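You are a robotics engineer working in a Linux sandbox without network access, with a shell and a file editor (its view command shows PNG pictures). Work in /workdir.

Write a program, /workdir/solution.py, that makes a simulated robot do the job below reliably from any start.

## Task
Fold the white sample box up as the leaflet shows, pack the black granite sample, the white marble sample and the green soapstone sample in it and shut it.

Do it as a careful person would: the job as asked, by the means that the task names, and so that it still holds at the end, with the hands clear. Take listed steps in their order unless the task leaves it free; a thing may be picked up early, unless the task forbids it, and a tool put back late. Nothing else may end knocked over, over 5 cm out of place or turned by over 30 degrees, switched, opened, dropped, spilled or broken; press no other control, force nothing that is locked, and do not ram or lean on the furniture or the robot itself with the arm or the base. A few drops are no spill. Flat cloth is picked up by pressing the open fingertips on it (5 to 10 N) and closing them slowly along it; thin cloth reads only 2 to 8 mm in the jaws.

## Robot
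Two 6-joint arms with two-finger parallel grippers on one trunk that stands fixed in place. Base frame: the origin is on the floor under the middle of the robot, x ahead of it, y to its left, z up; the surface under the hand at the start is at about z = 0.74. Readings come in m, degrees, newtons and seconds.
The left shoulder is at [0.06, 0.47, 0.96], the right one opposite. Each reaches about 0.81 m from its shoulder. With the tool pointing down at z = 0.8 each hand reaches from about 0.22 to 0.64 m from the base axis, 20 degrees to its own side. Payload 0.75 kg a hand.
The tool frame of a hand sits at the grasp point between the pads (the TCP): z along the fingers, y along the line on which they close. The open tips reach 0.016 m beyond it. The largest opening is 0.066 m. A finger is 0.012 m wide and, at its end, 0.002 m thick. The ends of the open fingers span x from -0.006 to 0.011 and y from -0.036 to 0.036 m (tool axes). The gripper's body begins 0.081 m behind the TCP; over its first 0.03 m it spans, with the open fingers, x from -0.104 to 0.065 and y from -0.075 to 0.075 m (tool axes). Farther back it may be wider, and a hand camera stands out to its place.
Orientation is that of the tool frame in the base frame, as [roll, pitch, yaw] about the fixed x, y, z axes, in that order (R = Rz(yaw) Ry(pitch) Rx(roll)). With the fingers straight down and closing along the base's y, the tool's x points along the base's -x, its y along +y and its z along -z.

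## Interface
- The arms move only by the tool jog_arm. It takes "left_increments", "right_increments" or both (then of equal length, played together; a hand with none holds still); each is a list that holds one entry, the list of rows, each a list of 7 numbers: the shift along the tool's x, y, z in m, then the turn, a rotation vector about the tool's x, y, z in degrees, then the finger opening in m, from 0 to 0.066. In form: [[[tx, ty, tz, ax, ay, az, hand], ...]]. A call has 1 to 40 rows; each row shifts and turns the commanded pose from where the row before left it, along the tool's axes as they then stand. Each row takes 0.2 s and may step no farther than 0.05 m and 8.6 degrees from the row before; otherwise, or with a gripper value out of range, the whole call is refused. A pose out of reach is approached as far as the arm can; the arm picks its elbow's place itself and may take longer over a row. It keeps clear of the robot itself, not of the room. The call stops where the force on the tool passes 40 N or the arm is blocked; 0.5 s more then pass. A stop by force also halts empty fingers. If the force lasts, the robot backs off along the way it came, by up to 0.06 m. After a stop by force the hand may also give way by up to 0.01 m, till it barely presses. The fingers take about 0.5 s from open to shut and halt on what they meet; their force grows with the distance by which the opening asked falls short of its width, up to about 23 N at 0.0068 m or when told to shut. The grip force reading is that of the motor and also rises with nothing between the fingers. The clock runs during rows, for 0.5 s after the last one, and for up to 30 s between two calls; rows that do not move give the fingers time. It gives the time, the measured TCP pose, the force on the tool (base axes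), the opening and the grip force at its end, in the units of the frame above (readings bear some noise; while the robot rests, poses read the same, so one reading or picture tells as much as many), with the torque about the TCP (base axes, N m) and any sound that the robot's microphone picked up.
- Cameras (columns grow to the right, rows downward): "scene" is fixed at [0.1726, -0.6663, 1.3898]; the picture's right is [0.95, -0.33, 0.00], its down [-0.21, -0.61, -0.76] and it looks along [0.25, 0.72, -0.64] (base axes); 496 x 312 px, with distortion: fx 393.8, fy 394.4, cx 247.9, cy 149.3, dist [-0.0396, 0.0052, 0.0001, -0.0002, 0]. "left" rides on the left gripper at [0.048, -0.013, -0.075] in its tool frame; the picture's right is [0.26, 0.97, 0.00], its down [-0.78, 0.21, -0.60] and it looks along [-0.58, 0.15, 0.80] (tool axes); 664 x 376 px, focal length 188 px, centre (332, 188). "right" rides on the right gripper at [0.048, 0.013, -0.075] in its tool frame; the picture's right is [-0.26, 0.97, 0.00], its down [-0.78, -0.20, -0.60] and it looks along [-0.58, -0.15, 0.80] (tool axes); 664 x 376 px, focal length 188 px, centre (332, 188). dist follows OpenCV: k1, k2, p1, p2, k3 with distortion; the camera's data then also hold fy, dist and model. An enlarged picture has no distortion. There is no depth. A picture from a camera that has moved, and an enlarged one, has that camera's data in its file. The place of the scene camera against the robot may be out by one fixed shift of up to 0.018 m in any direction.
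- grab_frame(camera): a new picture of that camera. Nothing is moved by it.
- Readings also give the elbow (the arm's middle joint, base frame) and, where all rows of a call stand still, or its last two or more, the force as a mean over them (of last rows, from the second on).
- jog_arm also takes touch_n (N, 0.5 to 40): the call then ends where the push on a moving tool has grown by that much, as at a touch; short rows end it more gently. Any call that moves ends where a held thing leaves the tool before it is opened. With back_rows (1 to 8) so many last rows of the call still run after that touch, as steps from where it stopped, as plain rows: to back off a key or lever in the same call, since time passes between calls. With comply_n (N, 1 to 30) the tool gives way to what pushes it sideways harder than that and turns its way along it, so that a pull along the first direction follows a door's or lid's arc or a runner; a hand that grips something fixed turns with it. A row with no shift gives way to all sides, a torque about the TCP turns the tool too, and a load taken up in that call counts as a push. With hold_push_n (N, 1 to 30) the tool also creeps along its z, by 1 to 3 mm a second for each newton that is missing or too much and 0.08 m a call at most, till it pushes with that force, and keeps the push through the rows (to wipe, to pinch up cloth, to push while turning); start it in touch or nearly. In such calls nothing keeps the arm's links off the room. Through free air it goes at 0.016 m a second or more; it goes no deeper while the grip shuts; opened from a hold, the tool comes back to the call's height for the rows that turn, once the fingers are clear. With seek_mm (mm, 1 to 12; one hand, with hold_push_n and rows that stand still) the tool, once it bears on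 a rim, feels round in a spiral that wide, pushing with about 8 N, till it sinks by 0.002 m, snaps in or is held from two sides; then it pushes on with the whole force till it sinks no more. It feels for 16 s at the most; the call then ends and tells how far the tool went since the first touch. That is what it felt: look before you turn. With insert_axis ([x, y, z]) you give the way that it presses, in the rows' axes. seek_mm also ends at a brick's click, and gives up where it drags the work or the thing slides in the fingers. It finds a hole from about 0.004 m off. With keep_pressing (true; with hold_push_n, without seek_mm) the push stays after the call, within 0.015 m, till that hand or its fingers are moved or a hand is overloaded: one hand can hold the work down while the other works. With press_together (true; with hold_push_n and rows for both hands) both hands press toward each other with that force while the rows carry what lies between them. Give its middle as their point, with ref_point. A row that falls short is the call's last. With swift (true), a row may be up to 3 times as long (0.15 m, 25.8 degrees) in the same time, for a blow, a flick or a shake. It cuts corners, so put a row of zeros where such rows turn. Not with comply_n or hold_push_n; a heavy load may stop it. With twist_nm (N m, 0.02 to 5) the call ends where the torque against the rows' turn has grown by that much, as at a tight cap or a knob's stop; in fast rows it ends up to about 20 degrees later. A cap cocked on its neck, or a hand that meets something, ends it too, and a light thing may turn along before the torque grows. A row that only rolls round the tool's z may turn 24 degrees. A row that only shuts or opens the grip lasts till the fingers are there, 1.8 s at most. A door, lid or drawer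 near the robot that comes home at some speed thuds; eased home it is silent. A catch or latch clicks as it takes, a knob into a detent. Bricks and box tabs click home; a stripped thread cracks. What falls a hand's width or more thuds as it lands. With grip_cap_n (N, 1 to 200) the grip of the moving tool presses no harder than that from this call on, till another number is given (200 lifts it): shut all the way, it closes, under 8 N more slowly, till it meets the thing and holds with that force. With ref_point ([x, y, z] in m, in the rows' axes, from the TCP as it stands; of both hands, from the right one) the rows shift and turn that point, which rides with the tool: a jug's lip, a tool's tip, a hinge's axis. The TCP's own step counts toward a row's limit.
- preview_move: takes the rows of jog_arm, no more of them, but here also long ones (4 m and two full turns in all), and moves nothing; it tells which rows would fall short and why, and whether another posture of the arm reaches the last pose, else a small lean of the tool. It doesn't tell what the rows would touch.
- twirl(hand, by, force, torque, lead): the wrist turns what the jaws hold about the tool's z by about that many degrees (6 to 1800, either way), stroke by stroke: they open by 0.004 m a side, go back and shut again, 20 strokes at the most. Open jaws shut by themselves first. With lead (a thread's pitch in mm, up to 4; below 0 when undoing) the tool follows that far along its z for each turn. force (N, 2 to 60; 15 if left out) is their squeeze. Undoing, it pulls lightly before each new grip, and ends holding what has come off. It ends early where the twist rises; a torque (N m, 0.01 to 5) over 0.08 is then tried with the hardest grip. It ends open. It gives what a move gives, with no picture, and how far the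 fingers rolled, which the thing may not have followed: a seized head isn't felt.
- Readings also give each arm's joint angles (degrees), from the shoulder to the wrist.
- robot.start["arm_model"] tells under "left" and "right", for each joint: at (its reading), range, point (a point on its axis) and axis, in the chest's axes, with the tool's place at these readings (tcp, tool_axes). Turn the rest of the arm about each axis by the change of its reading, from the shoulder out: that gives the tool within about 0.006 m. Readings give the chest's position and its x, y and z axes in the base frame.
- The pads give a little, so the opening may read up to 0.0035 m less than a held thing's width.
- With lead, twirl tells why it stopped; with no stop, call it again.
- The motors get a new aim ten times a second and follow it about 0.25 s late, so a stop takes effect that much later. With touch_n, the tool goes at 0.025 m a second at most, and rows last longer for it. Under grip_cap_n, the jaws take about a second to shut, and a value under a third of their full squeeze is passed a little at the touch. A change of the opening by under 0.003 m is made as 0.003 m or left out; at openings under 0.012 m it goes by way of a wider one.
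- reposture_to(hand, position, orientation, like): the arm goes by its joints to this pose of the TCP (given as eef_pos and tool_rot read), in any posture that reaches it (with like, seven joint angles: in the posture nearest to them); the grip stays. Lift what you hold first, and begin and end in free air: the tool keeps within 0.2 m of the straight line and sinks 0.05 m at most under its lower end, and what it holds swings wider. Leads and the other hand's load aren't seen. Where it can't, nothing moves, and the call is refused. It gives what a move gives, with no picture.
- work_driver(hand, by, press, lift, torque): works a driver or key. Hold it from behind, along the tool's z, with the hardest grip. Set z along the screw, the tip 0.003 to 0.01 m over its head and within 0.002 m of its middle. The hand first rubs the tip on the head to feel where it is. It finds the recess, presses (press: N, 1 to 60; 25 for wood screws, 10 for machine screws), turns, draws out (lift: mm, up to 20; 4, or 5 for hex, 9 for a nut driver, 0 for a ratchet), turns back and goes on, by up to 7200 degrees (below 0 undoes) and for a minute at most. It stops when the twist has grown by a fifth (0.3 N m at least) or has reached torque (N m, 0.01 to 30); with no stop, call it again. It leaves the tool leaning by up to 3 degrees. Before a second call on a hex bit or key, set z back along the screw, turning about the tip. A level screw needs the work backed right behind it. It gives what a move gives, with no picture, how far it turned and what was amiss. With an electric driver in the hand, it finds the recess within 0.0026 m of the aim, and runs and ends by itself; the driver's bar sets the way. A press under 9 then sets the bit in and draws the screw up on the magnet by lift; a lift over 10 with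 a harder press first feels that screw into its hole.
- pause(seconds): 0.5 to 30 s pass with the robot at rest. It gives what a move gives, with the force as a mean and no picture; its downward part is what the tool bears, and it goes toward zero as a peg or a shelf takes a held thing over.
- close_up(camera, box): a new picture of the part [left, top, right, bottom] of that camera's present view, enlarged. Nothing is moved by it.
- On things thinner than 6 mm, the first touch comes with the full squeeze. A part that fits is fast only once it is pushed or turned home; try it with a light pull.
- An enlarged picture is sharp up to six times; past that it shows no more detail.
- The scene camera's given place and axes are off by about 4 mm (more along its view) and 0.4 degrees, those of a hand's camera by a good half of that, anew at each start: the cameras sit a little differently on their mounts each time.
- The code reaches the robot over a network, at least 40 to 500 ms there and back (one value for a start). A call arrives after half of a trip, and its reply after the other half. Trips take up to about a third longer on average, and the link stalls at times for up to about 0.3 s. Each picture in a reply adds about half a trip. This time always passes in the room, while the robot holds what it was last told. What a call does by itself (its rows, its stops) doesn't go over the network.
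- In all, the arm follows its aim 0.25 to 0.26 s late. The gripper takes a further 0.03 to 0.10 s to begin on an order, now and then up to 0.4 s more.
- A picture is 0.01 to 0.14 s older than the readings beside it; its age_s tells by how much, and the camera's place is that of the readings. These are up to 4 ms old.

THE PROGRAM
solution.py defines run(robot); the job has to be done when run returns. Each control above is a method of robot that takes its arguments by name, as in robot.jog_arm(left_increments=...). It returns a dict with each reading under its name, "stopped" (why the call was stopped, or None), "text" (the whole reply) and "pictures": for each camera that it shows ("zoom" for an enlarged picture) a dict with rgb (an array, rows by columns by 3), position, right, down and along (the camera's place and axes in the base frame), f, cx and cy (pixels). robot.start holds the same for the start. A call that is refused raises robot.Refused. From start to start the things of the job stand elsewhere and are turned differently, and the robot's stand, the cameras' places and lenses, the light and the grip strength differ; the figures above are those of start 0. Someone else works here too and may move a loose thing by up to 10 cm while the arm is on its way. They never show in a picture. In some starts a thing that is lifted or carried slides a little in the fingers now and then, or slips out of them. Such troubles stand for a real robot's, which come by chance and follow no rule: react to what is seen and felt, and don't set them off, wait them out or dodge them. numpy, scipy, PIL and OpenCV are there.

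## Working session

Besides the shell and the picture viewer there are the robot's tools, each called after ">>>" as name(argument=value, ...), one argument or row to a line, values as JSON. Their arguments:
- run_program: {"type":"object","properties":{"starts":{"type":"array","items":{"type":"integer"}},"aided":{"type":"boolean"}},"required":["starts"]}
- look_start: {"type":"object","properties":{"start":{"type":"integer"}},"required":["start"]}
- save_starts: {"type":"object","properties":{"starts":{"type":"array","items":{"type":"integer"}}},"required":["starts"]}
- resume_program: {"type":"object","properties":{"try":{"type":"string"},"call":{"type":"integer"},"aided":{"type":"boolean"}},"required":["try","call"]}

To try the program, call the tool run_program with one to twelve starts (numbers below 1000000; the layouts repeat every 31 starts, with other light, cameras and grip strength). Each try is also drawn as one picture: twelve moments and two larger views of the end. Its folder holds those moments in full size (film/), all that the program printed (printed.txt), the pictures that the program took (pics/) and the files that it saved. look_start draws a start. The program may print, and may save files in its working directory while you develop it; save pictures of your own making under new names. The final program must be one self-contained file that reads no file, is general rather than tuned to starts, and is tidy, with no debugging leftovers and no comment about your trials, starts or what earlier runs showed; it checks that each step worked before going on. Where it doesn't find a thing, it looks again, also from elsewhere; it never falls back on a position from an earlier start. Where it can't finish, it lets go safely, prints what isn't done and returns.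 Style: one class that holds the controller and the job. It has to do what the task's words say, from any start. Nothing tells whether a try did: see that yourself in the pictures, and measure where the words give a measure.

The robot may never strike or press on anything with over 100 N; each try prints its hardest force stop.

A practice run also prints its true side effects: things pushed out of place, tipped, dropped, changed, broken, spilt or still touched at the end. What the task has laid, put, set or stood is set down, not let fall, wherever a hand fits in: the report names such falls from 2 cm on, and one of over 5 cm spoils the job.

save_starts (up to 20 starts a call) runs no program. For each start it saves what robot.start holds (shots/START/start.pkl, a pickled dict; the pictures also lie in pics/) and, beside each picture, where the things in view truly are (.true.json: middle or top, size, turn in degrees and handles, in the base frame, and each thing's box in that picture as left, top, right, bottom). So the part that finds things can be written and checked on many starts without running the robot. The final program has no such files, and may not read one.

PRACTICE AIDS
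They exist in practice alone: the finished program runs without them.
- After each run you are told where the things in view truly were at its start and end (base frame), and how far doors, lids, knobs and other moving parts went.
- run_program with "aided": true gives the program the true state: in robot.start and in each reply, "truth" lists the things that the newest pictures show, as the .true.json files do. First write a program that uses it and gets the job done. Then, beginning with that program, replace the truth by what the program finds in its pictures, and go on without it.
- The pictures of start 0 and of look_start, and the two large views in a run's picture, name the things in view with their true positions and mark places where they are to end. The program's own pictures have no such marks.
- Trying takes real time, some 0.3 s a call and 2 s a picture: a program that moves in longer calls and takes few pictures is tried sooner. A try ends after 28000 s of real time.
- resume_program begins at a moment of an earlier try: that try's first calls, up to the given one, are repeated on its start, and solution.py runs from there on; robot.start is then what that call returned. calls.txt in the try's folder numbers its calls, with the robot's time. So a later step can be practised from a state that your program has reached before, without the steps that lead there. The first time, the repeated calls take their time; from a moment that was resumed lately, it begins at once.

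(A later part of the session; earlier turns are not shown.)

```bash
cd /workdir && cat src/20_see.py
```

```text
    # ---------------------------------------------------------------- the model of the box

    @staticmethod
    def model_edges(spacing=4 * MM):
        """Points on the blank's cut edges: panel number, place, outward direction, and whether wood lies beyond."""
        found = []

        def add(name, a, b, outward, wide):
            count = max(1, int(np.linalg.norm(b - a) / spacing))
            for share in (np.arange(count) + 0.5) / count:
                found.append((NAMES.index(name), *(a + share * (b - a)), 0, *outward, 0, wide))

        for name, (_, _, _, outline, uncut) in PANELS.items():
            corners = np.array(outline) * MM
            following = np.roll(corners, -1, 0)
            sense = np.sign(np.sum(corners[:, 0] * following[:, 1] - corners[:, 1] * following[:, 0]))
            for k, (a, b) in enumerate(zip(corners, following)):
                if k not in uncut:
                    along = unit(b - a)
                    slit = name in ("front", "back") or ("ear" in name and k == 4)
                    add(name, a, b, sense * np.array([along[1], -along[0]]), not slit)
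        for s in (1, -1):
            for y, outward in ((SLOT[2], 1), (SLOT[3], -1)):
                add("base", np.array([s * SLOT[0], y]) * MM, np.array([s * SLOT[1], y]) * MM, (0, outward), False)
        found = np.array(found)
        return found[:, 0].astype(int), found[:, 1:4], found[:, 4:7], found[:, 7] > 0

    def box(self):
        """The frame of the box: the middle of its base, on the table."""
        x, y, yaw = self.state[BOX_AT:BOX_AT + 3]
        return frame(turn(EZ * yaw), (x, y, TABLE))

    def fold(self, name):
        return self.state[FOLD_AT + NAMES.index(name)] / DEG

    def panel_poses(self, folds=None):
        """For each panel, the pose that takes the flat blank's coordinates to the room. folds overrides angles."""
        poses = {}
        for name, (parent, pivot, axis, _, _) in PANELS.items():
            if parent is None:
                poses[name] = self.box()
            else:
                angle = (folds or {}).get(name, self.fold(name))
                axes, pivot = turn(np.r_[axis, 0] * angle * DEG), np.r_[np.array(pivot) * MM, CARD / 2]
                poses[name] = poses[parent] @ frame(axes, pivot - axes @ pivot)
        return poses

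    def doubt(self, index, spread, value=None):
        """Forgets what is known of one estimated quantity."""
        self.cov[index], self.cov[:, index] = 0, 0
        self.cov[index, index] = spread ** 2
        if value is not None:
            self.state[index] = value

    def doubt_box(self, shift, yaw):
        for k, spread in enumerate((shift, shift, yaw)):
            self.cov[BOX_AT + k, BOX_AT + k] += spread ** 2

    def expect(self, name, angle, spread):
        self.doubt(FOLD_AT + NAMES.index(name), spread * DEG, angle * DEG)

    # ---------------------------------------------------------------- the cameras

    def take(self, camera):
        """A picture, with the channels that the searches use."""
        return self.prepare(camera, self.robot.grab_frame(camera=camera)["pictures"][camera])

    def prepare(self, camera, picture):
        rgb = cv2.GaussianBlur(picture["rgb"].astype("f4"), (0, 0), 0.7)
        bright = np.percentile(rgb.max(2), 90)
        dark = cv2.morphologyEx((rgb.max(2) < 0.3 * bright).astype("u1"), cv2.MORPH_OPEN, np.ones((7, 7), "u1"))
        view = dict(picture, camera=camera, smooth=rgb, blue=rgb[..., 2] / bright, grey=rgb.mean(2) / bright,
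                    warmth=(rgb[..., 0] - rgb[..., 2]) / (rgb[..., 0] + rgb[..., 2] + 10),
                    masked=cv2.dilate(dark, np.ones((7, 7), "u1")))
        if camera in HANDS:
            view["joints"], view["gap"] = self.joints[camera].copy(), self.opening(camera)
        return view

    def mount(self, hand):
        own = self.state[ARM_AT[hand]:]
        shift, axes = MOUNT[hand]
        return frame(turn(np.array(axes) * DEG) @ turn(own[9:12]), np.array(shift) * MM + own[6:9])

    def camera(self, view):
        """The camera's pose, and its twist (velocity at the origin, rate of turn) for each estimated quantity."""
        twists = np.zeros((STATE_SIZE, 6))

        def spin(index, axes, point):
            twists[index:index + len(axes)] = np.c_[np.cross(point, axes), axes]

        if view["camera"] == "scene":
            own = self.state[SCENE_AT:]
            axes = Rotation.from_matrix(np.c_[view["right"], view["down"], view["along"]]).as_matrix()
            pose = frame(turn(own[3:6]) @ axes, view["position"] + own[:3])
            twists[SCENE_AT:SCENE_AT + 3, :3] = np.eye(3)
            spin(SCENE_AT + 3, np.eye(3), pose[:3, 3])
            return pose, twists
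        hand, shake = view["camera"], self.state[SHAKE_AT:SHAKE_AT + 6]
        at = ARM_AT[hand]
        tool, points, axes = self.true_chain(hand, view["joints"])
        tool = frame(turn(shake[3:]) @ tool[:3, :3], tool[:3, 3] + shake[:3])
        pose = tool @ self.mount(hand)
        spin(at, axes, points)
        twists[at + 6:at + 9, :3] = tool[:3, :3].T
        spin(at + 9, pose[:3, :3].T, pose[:3, 3])
        twists[at + 12:at + 15, :3] = twists[SHAKE_AT:SHAKE_AT + 3, :3] = np.eye(3)
        spin(SHAKE_AT + 3, np.eye(3), tool[:3, 3])
        return pose, twists

    @staticmethod
    def project(view, pose, points):
        """Pixels and depths of points."""
        local = (np.asarray(points) - pose[:3, 3]) @ pose[:3, :3]
        flat = local[..., :2] / np.maximum(local[..., 2:], 1e-3)
        if view.get("dist") is not None:
            square = np.minimum(np.sum(flat ** 2, -1, keepdims=True), 2.0)
            flat = flat * (1 + view["dist"][0] * square + view["dist"][1] * square ** 2)
        return flat * (view["f"], view.get("fy", view["f"])) + (view["cx"] - 0.5, view["cy"] - 0.5), local[..., 2]

    def across(self, view, pose, points, along, outward):
        """Pixels of edge points, the edge's outward normal in the picture, and how a shift in the room moves it."""
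        pixels, depth = self.project(view, pose, points)
        slope = np.stack([self.project(view, pose, points + 1e-4 * e)[0] - pixels for e in np.eye(3)], -1) / 1e-4
        tangent = unit(np.einsum("nij,nj->ni", slope, along))
        normal = np.c_[tangent[:, 1], -tangent[:, 0]]
        normal *= np.sign(np.einsum("ni,nij,nj->n", normal, slope, outward))[:, None]
        size = np.array(view["grey"].shape[::-1])
        inside = (depth > 0.02) & (pixels > 3).all(1) & (pixels < size - 4).all(1)
        return pixels, normal, np.einsum("ni,nij->nj", normal, slope), inside

    def hidden(self, eye, points, poses):
        """Which points lie behind a panel, as seen from the eye."""
        behind = np.zeros(len(points), bool)
        for name, pose in poses.items():
            back = np.linalg.inv(pose)
            start, ends = carry(back, eye) - EZ * CARD / 2, carry(back, points) - EZ * CARD / 2
            crossing = (start[2] * ends[:, 2] < 0) & (np.abs(ends[:, 2]) > 0.6 * CARD)
            hit = start[:2] + (ends[crossing, :2] - start[:2]) * (start[2] / (start[2] - ends[crossing, 2:]))
            behind[crossing] |= self.outside_by(name, hit) < 2 * MM
        return behind

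    @staticmethod
    def outside_by(name, points):
        """How far points in a panel's plane lie outside its convex outline; below zero inside."""
        corners = cv2.convexHull(np.array(PANELS[name][3], "f4"))[:, 0] * MM
        along = unit(np.roll(corners, -1, 0) - corners)
        normals = np.c_[along[:, 1], -along[:, 0]]
        return (points @ normals.T - np.sum(corners * normals, 1)).max(-1)

    def box_points(self, view, folds=None, visible_only=True):
        """The cut edges on the faces that the camera sees: pixels, normals, derivatives by the state, and which show."""
        owner, flat, outward, _ = self.edges
        pose, twists = self.camera(view)
        poses = self.panel_poses(folds)
        stack = np.array([poses[name] for name in NAMES])
        axes, origin = stack[owner, :3, :3], stack[owner, :3, 3]
        points = np.einsum("nij,nj->ni", axes, flat + EZ * CARD / 2) + origin
        facing = np.sum(unit(pose[:3, 3] - points) * axes[:, :, 2], 1)
        points += axes[:, :, 2] * np.sign(facing)[:, None] * CARD / 2
        outward = np.einsum("nij,nj->ni", axes, outward)
        pixels, normal, slope, shows = self.across(view, pose, points, np.cross(outward, axes[:, :, 2]), outward)
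        shows &= np.abs(facing) > 0.12
        if visible_only:
            shows[shows] = ~self.hidden(pose[:3, 3], points[shows], poses)
        wrench = np.c_[slope, np.cross(points, slope)]
        jacobian = -wrench @ twists.T
        jacobian[:, BOX_AT:BOX_AT + 2] = slope[:, :2]
        jacobian[:, BOX_AT + 2] = wrench @ np.r_[np.cross(poses["base"][:3, 3], EZ), EZ]
        moves = np.eye(len(NAMES), dtype=bool)
        for k, name in enumerate(NAMES[1:], 1):
            parent, pivot, axis = PANELS[name][:3]
            moves[k] |= moves[NAMES.index(parent)]
            axis, pivot = poses[name][:3, :3] @ np.r_[axis, 0], carry(poses[name], np.r_[np.array(pivot) * MM, CARD / 2])
            jacobian[:, FOLD_AT + k] = wrench @ np.r_[np.cross(pivot, axis), axis]
        jacobian[:, FOLD_AT:] *= moves[owner]
        return pixels, normal, jacobian, shows

    def finger_points(self, view):
        """As box_points, for the outline of the two open fingertips in their own hand's picture."""
        hand = view["camera"]
        points, along, outward = [], [], []
        for s in (1, -1):
            near, far = np.array([9.0, s * 500 * view["gap"], 16]), np.array([-0.6, s * 500 * view["gap"], 16])
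            for a, b, out in ((near, far, EZ), (far, far + (-8.8, s * 2.4, -25), -EX),
                              (near + (0, s * 2.5, 0), near + (5.3, s * 12.6, -25), EX + s * EY)):
                for share in np.linspace(0.2, 0.8, 6):
                    points.append((a + share * (b - a)) * MM)
                    along.append(unit(b - a))
                    outward.append(out)
        points, pose = np.array(points), self.mount(hand)
        pixels, normal, slope, shows = self.across(view, pose, points, np.array(along), np.array(outward, float))
        jacobian = np.zeros((len(points), STATE_SIZE))
        at = ARM_AT[hand]
        jacobian[:, at + 6:at + 9] = -slope
        jacobian[:, at + 9:at + 12] = -np.cross(points - pose[:3, 3], slope) @ pose[:3, :3]
        return pixels, normal, jacobian, shows

    @staticmethod
    def strongest_step(image, mask, pixels, normal, reach, width, least):
        """Along each normal, where the image falls most steeply within reach: offsets, and which are clear."""
        pitch = 1.0 if reach.max() > 8 else 0.5
        offsets = np.arange(-np.ceil(reach.max()) - 3, np.ceil(reach.max()) + 3.01, pitch)
        grid = pixels[:, None] + normal[:, None] * offsets[None, :, None]
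        drop = sample(image, grid - normal[:, None] * width / 2) - sample(image, grid + normal[:, None] * width / 2)
        if mask is not None:
            drop *= sample(mask, grid) == 0
        peak = np.zeros_like(drop)
        peak[:, 1:-1] = drop[:, 1:-1] * ((drop[:, 1:-1] >= drop[:, :-2]) & (drop[:, 1:-1] >= drop[:, 2:]))
        peak *= np.abs(offsets) <= reach[:, None]
        best = np.clip((peak * np.exp(-0.5 * (offsets / reach[:, None]) ** 2)).argmax(1), 1, len(offsets) - 2)
        a, b, c = (drop[np.arange(len(best)), best + k] for k in (-1, 0, 1))
        clear = (peak[np.arange(len(best)), best] > least) & (a > 0) & (c > 0)
        return offsets[best] + pitch * np.clip(0.5 * (a - c) / (a - 2 * b + c - 1e-9), -1, 1), clear

    def adjust(self, view, model, measure, limits):
        """Fits the estimate to the edges of a picture, from coarse to fine. Returns which show and which fit."""
        prior, cov = self.state.copy(), self.cov
        fitting = shows = None
        gain = np.zeros_like(cov)
        for limit in limits:
            pixels, normal, jacobian, shows = model(view)
            reach = np.clip(2.5 + 3 * np.sqrt(np.sum(jacobian @ cov * jacobian, 1)), 0, limit)
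            fitting = np.zeros(len(shows), bool)
            if not shows.any():
                break
            used = np.flatnonzero(shows)
            offset, clear = measure(view, used, pixels[used], normal[used], reach[used])
            used, offset = used[clear], offset[clear]
            jacobian, scale = jacobian[used], np.maximum(reach[used] / 4, 0.7)
            target = offset + jacobian @ (self.state - prior)
            error = offset / 2
            for _ in range(5):
                weight = 1 / (1 + (error / scale) ** 2) / np.maximum(scale, 1.0) ** 2
                information = jacobian.T @ (jacobian * weight[:, None])
                gain = np.linalg.solve(np.eye(STATE_SIZE) + cov @ information, cov)
                change = gain @ (jacobian.T @ (weight * target))
                error = target - jacobian @ change
            self.state = prior + change
            fitting[used] = np.abs(error) < 1.2
        if fitting.any():
            self.cov = (gain + gain.T) / 2
        return shows, fitting

    def measure_card(self, view, used, pixels, normal, reach):
        fine = self.strongest_step(view["blue"], view["masked"], pixels, normal, np.minimum(reach, 8), 1.0, 0.035)
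        if reach.max() <= 8:
            return fine
        offset, clear = self.strongest_step(-view["warmth"], view["masked"], pixels, normal, reach, 4.0, 0.08)
        return np.where(reach > 8, offset, fine[0]), np.where(reach > 8, clear & self.edges[3][used], fine[1])

    def measure_fingers(self, view, _, pixels, normal, reach):
        return self.strongest_step(-view["grey"], None, pixels, normal, reach, 1.0, 0.08)

    def observe(self, view):
        """Corrects the arm, the box and its folds by one picture. Returns which edge points show and which fit."""
        hand = view["camera"]
        for k in range(6):
            self.doubt(SHAKE_AT + k, 0.4 * MM if k < 3 else 0.12 * DEG, 0.0)
        if hand in HANDS:
            travel = np.linalg.norm((view["joints"] - self.seen_at[hand]) * (1, 1, 1, 1, 1, 0.3))
            joints = np.arange(6) + ARM_AT[hand]
            self.cov[joints, joints] += (0.1 * DEG) ** 2 * min(travel, 1.5)
            self.seen_at[hand] = view["joints"]
        shows, fitting = self.adjust(view, self.box_points, self.measure_card, (40, 28, 18, 12, 8, 5, 3, 3))
        shows[shows] = sample(view["masked"], self.box_points(view, visible_only=False)[0][None, shows])[0] == 0
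        return shows, fitting
```

```bash
cd /workdir && cat src/30_plan.py src/40_fold.py
```

```text
    # ---------------------------------------------------------------- room for the hands

    @staticmethod
    def hand_corners(gap):
        """Points on the outline of a hand, in its tool frame."""
        blocks = [corner for block in HAND_BLOCKS for corner in itertools.product(
            *(np.linspace(low, high, 2 + (high - low) // 60) for low, high in zip(*block)))]
        fingers = [(4.5 + sx * width, sy * (gap / 2 / MM + y), 16 - back) for back, width, thick in FINGER
                   for sx in (1, -1) for sy in (1, -1) for y in (0, thick)]
        return np.array(blocks + fingers) * MM

    @staticmethod
    def hand_distance(points, gap, spare=0.0):
        """How far points given in the tool frame lie outside the hand; the last stretch of the fingers is spared."""
        x, y, z = (points[..., k] / np.float32(MM) for k in range(3))
        back, aside = 16 - z, np.abs(y) - gap / 2 / MM
        distance = np.maximum.reduce([spare / MM - back, back - 92, -aside, aside - 25, (aside - 2 - 0.42 * back) * 0.92,
                                      np.abs(x - 4.5) - 30, (np.abs(x - 4.5) - 5 - 0.36 * back) * 0.94])
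        for low, high in HAND_BLOCKS:
            np.minimum(distance, np.maximum.reduce([low[0] - x, x - high[0], low[1] - y, y - high[1],
                                                    low[2] - z, z - high[2]]), out=distance)
        return distance * MM

    def arm_points(self, hand, pose=None, gap=None):
        """Points on a hand and its forearm, as it stands or in a pose."""
        q = self.joints[hand] if pose is None else self.readings_for(hand, pose)[0]
        pose, points, _ = self.true_chain(hand, q)
        corners = self.hand_corners(self.gap[hand] if gap is None else gap)
        ring = np.vstack([np.eye(3), -np.eye(3)]) * 0.03
        forearm = [points[3] + share * (points[2] - points[3]) + ring for share in (0, 0.15, 0.3, 0.5, 0.75)]
        return np.vstack([carry(pose, corners)] + forearm)

    def card_points(self, folds=None, without=()):
        """Points on the stones and on the panels that stand off the table."""
        poses = self.panel_poses(folds)
        points = np.vstack([carry(poses[name], self.skin[name]) for name in NAMES if name not in without]
                           + [carry(pose, self.skin["stone"]) for pose in self.stones.values()])
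        return points[points[:, 2] > TABLE + 6 * MM]

    @staticmethod
    def model_skin():
        """For each panel, points in its middle plane: close together on its outline, sparse inside."""
        skin = {"stone": np.mgrid[-1:1:8j, -1:1:6j, 1:1:1j].reshape(3, -1).T * STONE / 2}
        for name, (_, _, _, outline, _) in PANELS.items():
            corners = np.array(outline)
            rim = [np.linspace(a, b, int(np.linalg.norm(b - a) / 8) + 1, endpoint=False)
                   for a, b in zip(corners, np.roll(corners, -1, 0))]
            low, high = corners.min(0), corners.max(0)
            grid = np.mgrid[low[0] + 11:high[0] - 5:15, low[1] + 11:high[1] - 5:15].reshape(2, -1).T
            flat = np.vstack(rim + [grid[Job.outside_by(name, grid * MM) < 0]])
            skin[name] = np.c_[flat * MM, np.full(len(flat), CARD / 2)]
        return skin

    def room(self, hand, poses, gap, near=(), far=(), spare=0.0, reach=True):
        """The clearance of a hand in each of many poses, less the margin that each kind of obstacle calls for.

        near are points of things that the hand works among, far are points of things to stay well clear of.
        """
        corners = self.hand_corners(gap)
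        corners = corners[corners[:, 2] < -0.02] @ poses[:, :3, :3].transpose(0, 2, 1) + poses[:, None, :3, 3]
        room = np.minimum(corners[..., 2].min(1) - TABLE - 8 * MM,
                          np.maximum(corners[..., 0] - BODY_FRONT, corners[..., 2] - BODY_TOP).min(1))
        if self.leaflet is not None:
            local = carry(np.linalg.inv(self.leaflet), corners)
            outside = np.maximum.reduce([local[..., 2], np.abs(local[..., 0]) - 0.21, local[..., 1] - 0.3])
            room = np.minimum(room, outside.min(1) - 12 * MM)
        if reach:
            room = np.minimum(room, 0.2 * (self.readings_for(hand, poses)[1] - 2 * DEG))
        for points, margin, skip in ((near, 2.5 * MM, spare), (far, 15 * MM, 0.0)):
            alive = np.flatnonzero(room > -10 * MM)
            if len(points) and len(alive):
                low, high = poses[alive, :3, 3].min(0) - 0.24, poses[alive, :3, 3].max(0) + 0.24
                points = points[((points > low) & (points < high)).all(1)].astype("f4")
                for part in np.array_split(alive, 1 + len(alive) * len(points) // 200000):
                    local = (points - poses[part, None, :3, 3].astype("f4")) @ poses[part, :3, :3].astype("f4")
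                    room[part] = np.minimum(room[part], self.hand_distance(local, gap, skip).min(1, initial=1) - margin)
        return room

    @staticmethod
    def attitudes(most=60, pitch=10, rolls=12):
        """Tool orientations that lean up to so many degrees from straight down."""
        leans = [(a, b, 0) for a in range(-most, most + 1, pitch) for b in range(-most, most + 1, pitch)
                 if np.hypot(a, b) <= most + 1]
        spins = Rotation.from_rotvec(np.outer(np.arange(rolls) * 2 * np.pi / rolls, EZ)).as_matrix()
        axes = Rotation.from_rotvec(np.array(leans) * DEG).as_matrix()[:, None] @ spins @ np.diag([-1.0, 1, -1])
        return axes.reshape(-1, 3, 3)

    @staticmethod
    def poses_at(point, axes, local=TIP):
        """Tool poses with these axes that have the tool's point local at a point of the room."""
        origin = point - (axes @ local[..., None])[..., 0]
        poses = np.zeros(origin.shape[:-1] + (4, 4))
        poses[..., :3, :3], poses[..., :3, 3], poses[..., 3, 3] = axes, origin, 1
        return poses

    def spot(self, x, y, z):
        """A point of the box's frame, given in mm, in the room."""
        return carry(self.box(), np.array([x, y, z]) * MM)

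    def place(self, point, down, closing, local=TIP):
        """The tool's pose with its point local at a point of the box's frame (mm), along and closing as given there."""
        z = unit(down)
        y = unit(closing - z * (z @ closing))
        axes = np.c_[np.cross(y, z), y, z]
        return self.box() @ frame(axes, np.array(point) * MM - axes @ local)

    def others(self, hand):
        """Points on the other arm."""
        return self.arm_points(OTHER[hand])

    def joint_path(self, hand, poses, pace):
        """Joint readings, one per row, from where the arm is sent now through some poses, straight in the joints."""
        stops = np.vstack([self.goal[hand], self.readings_for(hand, np.array(poses))[0]])
        path = []
        for a, b in zip(stops, stops[1:]):
            shift = np.linalg.norm(self.chain(hand, a)[0][:3, 3] - self.chain(hand, b)[0][:3, 3])
            count = int(np.ceil(max(shift / pace, np.abs(b - a).max() / (7 * DEG), 1e-3)))
            path += [a + (b - a) * (k + 1) / count for k in range(count)]
        before = path[-2] if len(path) > 1 else stops[0]
        return path[:-1] + [before + share * (path[-1] - before) for share in (0.6, 0.9, 1.0)]

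    def travel(self, hand, pose, gap=None, near=None, pace=0.035):
        """Takes the hand through free air to a pose, on the shortest of several ways that keeps clear of things."""
        near = self.card_points() if near is None else near
        here, best = self.true_chain(hand, self.goal[hand])[0], None
        gap = self.gap[hand] if gap is None else gap

        def backed(start, rise, back):
            return frame(start[:3, :3], start[:3, 3] + rise * EZ - back * start[:3, 2])

        ways = [[]] + [[backed(here, *leave), backed(pose, *come)] for size in (0.03, 0.07, 0.12, 0.18)
                       for leave in ((size, 0), (0, size)) for come in ((size, 0), (0, size))]
        for way in ways:
            if self.readings_for(hand, np.array(way + [pose]))[1].min() < 0:
                continue
            path = self.joint_path(hand, way + [pose], 0.012)
            poses = np.array([self.true_chain(hand, q)[0] for q in path])
            tips = poses[:, :3, 3] + poses[:, :3, :3] @ TIP
            room = np.minimum(self.room(hand, poses, max(gap, self.gap[hand]), near, self.others(hand), reach=False),
                              tips[:, 2] - TABLE - CARD)
            from_ends = np.minimum(np.linalg.norm(tips - tips[0], axis=1), np.linalg.norm(tips - tips[-1], axis=1))
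            worst = (room - np.minimum(min(room[0], room[-1], 0) - 1 * MM + 0.3 * from_ends, 12 * MM)).min()
            if best is None or worst > best[0]:
                best = worst, way
            if worst >= 0:
                break
        if best is None:
            raise Trouble(f"the {hand} hand cannot reach where it is needed")
        before = self.joints[hand]
        points = [(q, np.zeros(6), gap) for q in self.joint_path(hand, best[1] + [pose], pace)]
        done = self.play({hand: self.rows_for(hand, points)})
        if done:
            self.learn_friction(hand, before)
        return done


    # ---------------------------------------------------------------- strokes: one hand folds, the other holds

    def crease(self, name, folds=None):
        """A frame in a panel, on its crease: x toward the free edge, z off the inner face."""
        _, pivot, axis = PANELS[name][:3]
        axis = np.r_[axis, 0.0]
        return self.panel_poses(folds)[name] @ frame(np.c_[np.cross(EZ, axis), -axis, EZ],
                                                     np.r_[np.array(pivot) * MM, CARD / 2])

    def rate(self, hand, stroke):
        """The clearance of each of a stroke's ways for this hand."""
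        ways = stroke["ways"]
        q, room = self.readings_for(hand, ways)
        room = 0.2 * (room.min(1) - 2 * DEG) - (np.abs(np.diff(q, axis=1)).max((1, 2)) > 90 * DEG)
        for k, (gap, folds) in enumerate(zip(stroke["gaps"], stroke["folds"])):
            for points, spare in ((self.card_points(folds, stroke["touched"]), 0.0), (self.card_points(folds), 0.07)):
                alive = np.flatnonzero(room > -8 * MM)
                if len(alive):
                    room[alive] = np.minimum(room[alive], self.room(hand, ways[alive, k], gap, points, (), spare, False))
        return room

    def choose(self, stroke):
        """The best hand and way for a stroke, the pose in which the other hand holds the card down, and the clearance."""
        ranked = []
        for hand in HANDS:
            room = self.rate(hand, stroke)
            merit = np.minimum(room, AMPLE) - stroke["cost"] - 0.02 * (room < 0)
            merit -= 0.3 * MM * np.abs(self.readings_for(hand, stroke["ways"][:, 0])[0][:, 5] - self.goal[hand][5])
            ranked += [(merit[k], room[k], hand, k) for k in np.argsort(-merit)[:20:4]]
        ranked.sort(reverse=True)
        if not stroke.get("holds") or ranked[0][1] < -8 * MM:
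            return ranked[0][2], ranked[0][3], None, ranked[0][1]
        axes = self.attitudes(48, 12)
        poses = np.concatenate([self.poses_at(self.spot(x, y, 3), axes) for x, y in stroke["holds"]])
        near = np.vstack([self.card_points(folds) for folds in stroke["folds"][::len(stroke["folds"]) // 2]])
        options, best = {}, None
        for merit, room, hand, k in ranked:
            if best is not None and merit + AMPLE < best[0] + 1.5 * MM:
                break
            holder = OTHER[hand]
            if holder not in options:
                holds = poses if self.holding is None or self.holding[0] != holder else np.r_[[self.holding[1]], poses]
                cost = 4 * MM * (1 + holds[:, 2, 2])
                cost += 0.4 * MM * np.abs(self.readings_for(holder, holds)[0][:, 5] - self.goal[holder][5])
                cost[:len(holds) - len(poses)] = -2 * MM
                free = self.room(holder, holds, 0.0, near)
                keep = np.argsort(cost - np.minimum(free, AMPLE))[:max(1, (free > -2 * MM).sum())]
                options[holder] = holds[keep], cost[keep], free[keep]
            holds, cost, free = options[holder]
            swept = np.vstack([self.arm_points(hand, pose, gap) for pose, gap in zip(stroke["ways"][k], stroke["gaps"])])
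            swept = swept[np.unique(np.round(swept / 0.012), axis=0, return_index=True)[1]]
            for part in np.array_split(np.arange(len(holds)), 1 + len(holds) // 150):
                clear = np.minimum(free[part], self.room(holder, holds[part], 0.0, (), swept, reach=False))
                total = merit + np.minimum(clear, AMPLE) - cost[part] - 0.02 * (clear < 0)
                if best is None or total.max() > best[0]:
                    best = total.max(), hand, k, holds[part][total.argmax()], min(room, clear[total.argmax()])
                if clear.max() >= min(AMPLE, free[part].min()):
                    break
        return best[1:]

    def drag(self, x, y, yaw):
        """Slides the blank to a new place, with one hand pressing on its base and one on its lid."""
        self.let_go()
        here, there = self.box(), frame(turn(EZ * yaw), (x, y, TABLE))
        axes, near, paths, swept = self.attitudes(48, 12), self.card_points(), {}, ()
        lid_hand = "left" if here[1, 1] > 0 else "right"
        for hand, point in ((OTHER[lid_hand], (0, -25, 3)), (lid_hand, (0, 185, 3))):
            ways = np.stack([between(here, there, share) @ np.linalg.inv(here) @ self.poses_at(self.spot(*point), axes)
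                             for share in np.linspace(0, 1, 4)], 1)
            room = np.min([self.room(hand, ways[:, 0], 0.0, near, swept)] + [self.room(hand, ways[:, k], 0.0) for k in (1, 2, 3)], 0)
            q = self.readings_for(hand, ways)[0]
            cost = 4 * MM * (1 + ways[:, 0, 2, 2]) + 0.4 * MM * np.abs(q[:, 0, 5] - self.goal[hand][5])
            k = np.argmax(np.minimum(room, AMPLE) - cost - (np.ptp(q[..., 5], axis=1) > np.pi))
            if room[k] < 0:
                raise Trouble("the hands cannot reach to slide the blank")
            paths[hand], swept = ways[k], self.arm_points(hand, ways[k, 0], 0.0)
        for hand, path in paths.items():
            self.make_way(hand, raised(path[0], 15 * MM), 0.0)
            self.travel(hand, raised(path[0], 15 * MM), 0.0)
        pushes = {hand: 4 * unit(path[-1, :3, 3] - path[0, :3, 3]) - 14 * EZ for hand, path in paths.items()}
        self.move_both({h: [raised(p[0], 2 * MM), p[0]] for h, p in paths.items()}, 0.005,
                       pushes=dict.fromkeys(HANDS, [0 * EZ, -14 * EZ]))
        length = max(np.linalg.norm(path[-1, :3, 3] - path[0, :3, 3]) for path in paths.values())
        shares = np.linspace(0, 1, 3 + int(length / 0.008))[1:]
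        self.move_both({h: [between(here, there, share) @ np.linalg.inv(here) @ p[0] for share in shares]
                        for h, p in paths.items()}, 1.0, pushes=pushes)
        self.move_both({h: [p[-1], raised(p[-1], 0.04)] for h, p in paths.items()}, 0.012)
< truncated lines 244-259 >
..., pose, gap):
        """Parks the other hand if it is where this one has to go."""
        poses = np.reshape([pose, raised(pose, 0.06)], (-1, 4, 4))
        if self.room(hand, poses, gap, (), self.others(hand), reach=False).min() < 0:
            self.park(OTHER[hand])

    def set_up(self, build):
        """Places both hands for a stroke and looks from there. Returns the hand, its poses and the stroke."""
        stroke = build()
        hand, k, hold, room = self.choose(stroke)
        log("  choose", hand, stroke["tags"][k], "room %.1f" % (room / MM), hold is not None and carry(np.linalg.inv(self.box()) @ hold, TIP) / MM, hold is not None and self.box()[:3, :3].T @ hold[:3, 2] * 10)
        if room < -2 * MM:
            raise Trouble("the hands have no room to work on the box")
        holder, first, gap = OTHER[hand], stroke["ways"][k, 0], stroke["gaps"][0]
        kept = hold is not None and self.holding is not None and np.allclose(hold, self.holding[1])
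        if not kept:
            self.let_go()
            if hold is None:
                self.make_way(hand, stroke["ways"][k], gap)
            else:
                self.make_way(holder, raised(hold, 15 * MM), 0.0)
                self.travel(holder, raised(hold, 15 * MM), 0.0)
                self.move(holder, [raised(hold, 2 * MM), hold], 0.005, push=[0 * EZ, -HOLD_DOWN * EZ])
                self.holding = holder, hold
        self.travel(hand, first, gap)
        self.doubt_box(2 * MM, 0.6 * DEG)
        self.observe(self.take(hand))
        stroke = build()
        return hand, stroke["ways"][k], stroke

    def drive(self, hand, poses, pushes, step, at=TIP, gap=None, **options):
        return self.move(hand, poses, step, gap, pushes, at=at, **options)

    @staticmethod
    def straddle(flat, points, rolls, leans, flip, offsets):
        """Poses of a hand that closes across a crease, with the lowest corner of one fingertip at these points.

        The hand rolls over the parent panel and leans along the crease (degrees); offsets lead outward from the
        middle of the hand to that fingertip.
        """
        rolls, leans = np.broadcast_arrays(rolls, leans)
        axes = Rotation.from_euler("xy", np.c_[leans, -rolls], degrees=True).as_matrix() @ np.c_[flip * EY, flip * EX, -EZ]
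        corner = TIP + np.outer(4.5 * MM * np.clip(-axes[:, 2, 0] * 8, -1, 1), EX) + np.outer(flip * offsets, EY)
        return flat @ Job.poses_at(np.array(points), axes, corner)

    def pinch_stroke(self, name):
        """One fingertip stands on the parent panel, the other presses on the free edge, and the hand rolls over."""
        flat, width = self.crease(name, {name: 0.0}), WIDTH[name]
        inside = OPEN - 4.5 * MM - width
        rolls = np.r_[-4.2, -4.2, -2.8, 1, 5, 10, 15, 21, 27, [33] * (name == "inner")]
        lever = inside * np.sin(rolls * DEG)
        gaps = inside * np.cos(rolls * DEG) + np.sqrt(width ** 2 - lever ** 2)
        angles = np.maximum(rolls + np.arcsin(lever / width) / DEG, 0)
        gaps[:3] = OPEN
        ways, cost, tags = [], [], []
        for along, lean, flip, upright in itertools.product(ALONG[name], range(-40, 41, 8), (1, -1), (0, 0.5)):
            points = np.tile([-inside, along * MM, CARD / 2], (len(rolls), 1))
            points[0, 2] += 0.025
            way = self.straddle(flat, points, rolls, lean * (1 - upright * rolls.clip(0) / rolls[-1]), flip, -gaps / 2)
            ways.append(np.r_[way, [raised(way[-1], 0.03)]])
            cost.append((0.08 * abs(lean) + 0.02 * abs(along - ALONG[name][0]) + 3 * upright) * MM)
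            tags.append((along, lean, flip, upright))
        return dict(ways=np.array(ways), cost=np.array(cost), gaps=np.r_[gaps, OPEN], touched=(name,), tags=tags,
                    folds=[{name: angle} for angle in np.r_[angles, angles[-1] / 2]], out=flat[:3, 0])

    def pinch(self, name):
        """Gives a flat panel its first bend, so that its edge stays off the table."""
        hand, poses, stroke = self.set_up(lambda: self.pinch_stroke(name))
        across, force = EY * np.sign(poses[0, :3, 1] @ stroke["out"]) * OPEN, PINCH_PUSH

        def press(path, step, share, gap=None, ramp=1.0):
            nonlocal force
            done = self.move(hand, path, step, gap, np.outer(ramp, -force * EZ - PINCH_BIAS * stroke["out"]),
                             at=TIP - (share - 0.5) * across)
            short = np.clip(PINCH_PUSH + 2 - self.force(hand)[2], -4, 10) * done
            force += 0.8 * short
            log("     roll %.1f grip %.1f force %.0f" % (np.arcsin(unit(across) @ self.tool(hand)[2, :3]) / DEG, self.reply[hand + "_grip_force"], force))
            return done, short

        self.move(hand, raised(poses[1], 6 * MM), 0.01, free=True)
        self.settle(hand, raised(poses[1], 6 * MM), 1.5 * MM)
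        if abs(press(poses[[1, 1, 1, 2]], 0.004, 0.65, ramp=[0.3, 0.7, 1, 1])[1]) > 3:
            press(poses[[2, 2]], 0.004, 0.65)
        self.set_gap(hand, OPEN - 14 * MM, grip_cap_n=PINCH_GRIP)
        for part, step in ((poses[3:5], 0.0007), (poses[5:7], 0.0007), (poses[7:-1], 0.0009)):
            if self.reply[hand + "_grip_force"] < 3 or not press(part, step, 0.95, self.opening(hand) - 10 * MM)[0]:
                break
        reached = self.true_chain(hand, self.goal[hand])[0]
        self.move(hand, [reached] * 3, 0.01, OPEN, np.outer([0.5, 0.2, 0], -force * EZ * self.load[hand].any()))
        self.move(hand, raised(reached, 0.03), 0.012, grip_cap_n=200)
        return hand

    def hook_stroke(self, name, schedule, alongs, holds):
        """A stroke in which the inner face of an open finger takes a panel's free edge through a schedule of folds."""
        flat = self.crease(name, dict.fromkeys(NAMES, 0.0))
        out, side = flat[:3, 0], flat[:3, 1]
        first = np.clip(self.edge_height(name, schedule[0]) - 1 * MM, 3 * MM, HOOK_DEPTH)
        tips, pushes, rises = [], [], []
        for folds in schedule:
            panel = self.crease(name, folds)
            axial, normal = panel[:3, 0], panel[:3, 2]
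            rise = (np.arctan2(axial[2], axial @ out) / DEG + 90) % 360 - 90
            down = axial if rise > 90 + HOOK_ROLL else turn(side * -HOOK_ROLL * DEG) @ EZ
            tips.append(carry(panel, (WIDTH[name], 0, -CARD / 2)) - np.interp(rise, (45, 80), (first, HOOK_DEPTH)) * down)
            share = np.interp(rise, (45, 65), (1, 0))
            pushes.append(normal * (3 + 2 * share) - share * HOOK_PUSH * unit(axial + out))
            rises.append(rise)
        start = tips[0] + 6 * MM * out
        tips = np.array([start + 0.035 * EZ, start + 4 * MM * EZ, start - 2 * MM * out, *tips,
                         tips[-1] + 0.03 * EZ - 8 * MM * normal])
        rises = np.array(rises[:1] * 3 + rises + rises[-1:])
        gaps = np.interp(rises, (60, 115, 165), (HOOK_GAP, 0.028, 0.012))
        ways, cost, tags = [], [], []
        for along, lean, flip, late in itertools.product(alongs, range(-45, 46, 9), (1, -1), (0, -15, 15)):
            rolls = HOOK_ROLL + late * np.clip((rises - 90) / 30, 0, 1)
            ways.append(self.straddle(flat, carry(np.linalg.inv(flat), tips) + along * MM * EY, rolls, lean, flip, gaps / 2))
            cost.append((0.06 * abs(lean) + 0.02 * abs(along - alongs[0]) + 0.05 * abs(late)) * MM)
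            tags.append((along, lean, flip, late))
        return dict(ways=np.array(ways), cost=np.array(cost), gaps=gaps, pushes=pushes, holds=holds,
                    folds=schedule[:1] * 3 + schedule + schedule[-1:], touched=(name,), out=out, tags=tags)

    def edge_height(self, name, folds=None):
        return carry(self.crease(name, folds), (WIDTH[name], 0, -CARD / 2))[2] - TABLE

    def lift_stroke(self, name, now=None):
        """The stroke that folds a panel whose edge is off the table."""
        now = now or {panel: self.fold(panel) for panel in (name, "front", "top")}
        end = 1 if name[-1] == "R" else -1
        if name == "inner":
            bent = now["top"] + now["inner"]
            keys = [(angle, bent + (max(bent, 24) - bent) * min(1, (angle - now["front"]) / 20))
                    for angle in np.linspace(now["front"], 88, 8)] + [(90, 60), (90, 90), (90, 112)]
            schedule = [dict(front=angle, top=bent / 2, inner=bent / 2) for angle, bent in keys]
            return self.hook_stroke(name, schedule, (0, 22, -22), [(x, y) for x in (0, 40, -40) for y in (-5, 20)])
        schedule = [{name: angle} for angle in np.linspace(now[name], 146 if "side" in name else 176, 11)]
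        if "side" in name:
            holds = [(end * x, y) for x in (10, -25) for y in (-40, 0, 40)]
        elif "wing" in name:
            holds = [(end * x, y) for x in (10, -25) for y in (135, 165, 200)]
        else:
            holds = [(x, y) for x in (0, 40, -40, 70, -70) for y in (172, 195)]
        return self.hook_stroke(name, schedule, ALONG[name], holds)

    def hook(self, name):
        """Folds a panel by its raised edge, well past the angle at which it is to rest."""
        hand, poses, stroke = self.set_up(lambda: self.lift_stroke(name))
        at = TIP + EY * np.sign(poses[0, :3, 1] @ stroke["out"]) * HOOK_GAP / 2
        self.move(hand, poses[1], 0.01, free=True)
        self.move(hand, poses[[2, 3, 3]], 0.004, push=np.outer([0, 0.5, 1], -HOOK_PUSH * stroke["out"]), at=at)
        for k in range(4, len(poses) - 1, self.STEP):
            e = min(k + self.STEP, len(poses) - 1)
            self.drive(hand, poses[k:e], stroke["pushes"][k - 3:e - 3], 0.005, at, stroke["gaps"][k:e])
        self.drive(hand, poses[-1], None, 0.012)
        return hand

    def tuck_stroke(self):
        """One finger of an open hand rolls the inner wall over and down, while the other comes down behind the front wall."""
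        flat = self.crease("front", dict(front=0.0))
        front, bent = self.fold("front"), self.fold("top") + self.fold("inner")
        keys = [(front + (90 - front) * share, bent + (max(bent, 95) - bent) * share) for share in (0, 1 / 3, 2 / 3, 1)]
        keys += [(90, angle) for angle in (120, 140, 155)]
        schedule = [dict(front=angle, top=bent / 2, inner=bent / 2) for angle, bent in keys]
        panels = [np.linalg.inv(flat) @ self.crease("inner", folds) for folds in schedule]
        tips = [carry(panel, (0.029, 0, -CARD / 2)) for panel in panels]
        pushes = [4 * flat[:3, :3] @ panel[:3, 2] for panel in panels]
        start = tips[0] - 8 * MM * panels[0][:3, 2]
        tips = np.array([start + 0.035 * EZ, start, *tips, (-0.017, 0, 0.014)])
        rolls = np.array([-20.0] * 6 + [-14, -7, -2, 0])
        gaps = np.r_[[0.042] * 6, (4 * MM - tips[6:, 0] - 2 * MM) / np.cos(rolls[6:] * DEG)]
        ways, cost, tags = [], [], []
        for along, lean, flip in itertools.product((0, 22, -22), range(-36, 37, 9), (1, -1)):
            axes = flat[:3, :3] @ Rotation.from_rotvec(np.outer(-rolls * DEG, EY)).as_matrix()
            axes = axes @ turn(EX * lean * DEG) @ np.c_[flip * EY, flip * EX, -EZ]
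            corner = TIP + EX * 4.5 * MM * np.clip(-axes[0, 2, 0] * 8, -1, 1) - np.outer(flip * (gaps / 2 + 2 * MM), EY)
            ways.append(self.poses_at(carry(flat, tips + along * MM * EY), axes, corner))
            cost.append((0.06 * abs(lean) + 0.02 * abs(along)) * MM)
            tags.append((along, lean, flip))
        return dict(ways=np.array(ways), cost=np.array(cost), gaps=gaps, pushes=pushes + pushes[-1:], tags=tags,
                    folds=schedule[:1] * 2 + schedule + schedule[-1:], touched=("front", "top", "inner"),
                    holds=[(x, y) for x in (0, 40, -40) for y in (25, 55)])

    def tuck(self):
        hand, poses, stroke = self.set_up(self.tuck_stroke)
        self.move(hand, poses[1], 0.012, free=True)
        for k in range(2, len(poses), self.STEP):
            self.drive(hand, poses[k:k + self.STEP], stroke["pushes"][k - 2:k - 2 + self.STEP], 0.007, gap=stroke["gaps"][k:k + self.STEP])
        self.drive(hand, poses[-1], None, 0.01, gap=0.0)
        self.set_gap(hand, 0.0)
        self.set_gap(hand, 0.03)
        self.move(hand, raised(poses[-1], 0.06), 0.015)
        return hand

    def poke_stroke(self, name, schedule, point, holds, axes, wanted):
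        """A stroke in which the shut fingers push on a panel's outer face, at a point of its crease's frame."""
        rim = np.array([(4.5 + sx * np.interp(back, *np.array(FINGER).T[[0, 1]]),
                         sy * np.interp(back, *np.array(FINGER).T[[0, 2]]), 16 - back)
                        for back in range(0, 41, 4) for sx in (1, -1) for sy in (1, -1)]) * MM
        ways, pushes = [], []
        for folds in schedule:
            panel, back = self.crease(name, folds), np.linalg.inv(self.panel_poses(folds)[name])
            poses = self.poses_at(carry(panel, np.r_[point, -CARD / 2]), axes)
            local = carry(back, rim @ axes.transpose(0, 2, 1) + poses[:, None, :3, 3])
            depth = np.where(self.outside_by(name, local[..., :2]) < 0, local[..., 2], 0).max(1)
            poses[:, :3, 3] -= depth[:, None] * panel[:3, 2]
            ways.append(poses)
            pushes.append(panel[:3, 2])
        first, last = ways[0].copy(), ways[-1].copy()
        first[:, :3, 3] -= 6 * MM * pushes[0]
        last[:, :3, 3] -= 14 * MM * pushes[-1]
        ways = np.stack([raised(first, 0.035), first, *ways, last, raised(last, 0.035)], 1)
        return dict(ways=ways, cost=8 * MM * (1 - axes[:, :, 2] @ wanted), gaps=[0.0] * ways.shape[1], pushes=pushes,
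                    folds=schedule[:1] * 2 + schedule + schedule[-1:] * 2, touched=(name,), holds=holds,
                    tags=(axes[:, :, 2] @ self.box()[:3, :3] * 10))

    @staticmethod
    def sweep(first, last, pitch=15):
        return np.linspace(first, last, 2 + int(abs(last - first) / pitch))

    def ear_stroke(self, name):
        """The side gives way while its ear is pushed in, so the tips aim at where that takes the ear."""
        end, wall, side = (1 if name[-1] == "R" else -1), (1 if name.startswith("back") else -1), "side" + name[-1]
        first, rest = self.fold(name), self.fold(side)
        schedule = [{name: first}] + [{name: angle, side: np.interp(angle, (0, 25, 50, 100), (108, 100, 90, rest))}
                                      for angle in np.linspace(first, 148, 8)]
        holds = [(end * x, wall * y) for x in (-10, -60) for y in (-40, 0)]
        point = np.array([38 - 2 * wall, 9 * end * wall]) * MM
        return self.poke_stroke(name, schedule, point, holds, self.attitudes(45, 15), -EZ)

    def fold_ear(self, name):
        hand, poses, stroke = self.set_up(lambda: self.ear_stroke(name))
        self.move(hand, poses[1], 0.012, free=True)
        for k in range(2, len(poses) - 2, self.STEP):
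            self.drive(hand, poses[k:min(k + self.STEP, len(poses) - 2)], stroke["pushes"][k - 2:k - 2 + self.STEP], 0.008)
        self.drive(hand, poses[-2:], None, 0.012)
        return hand
```

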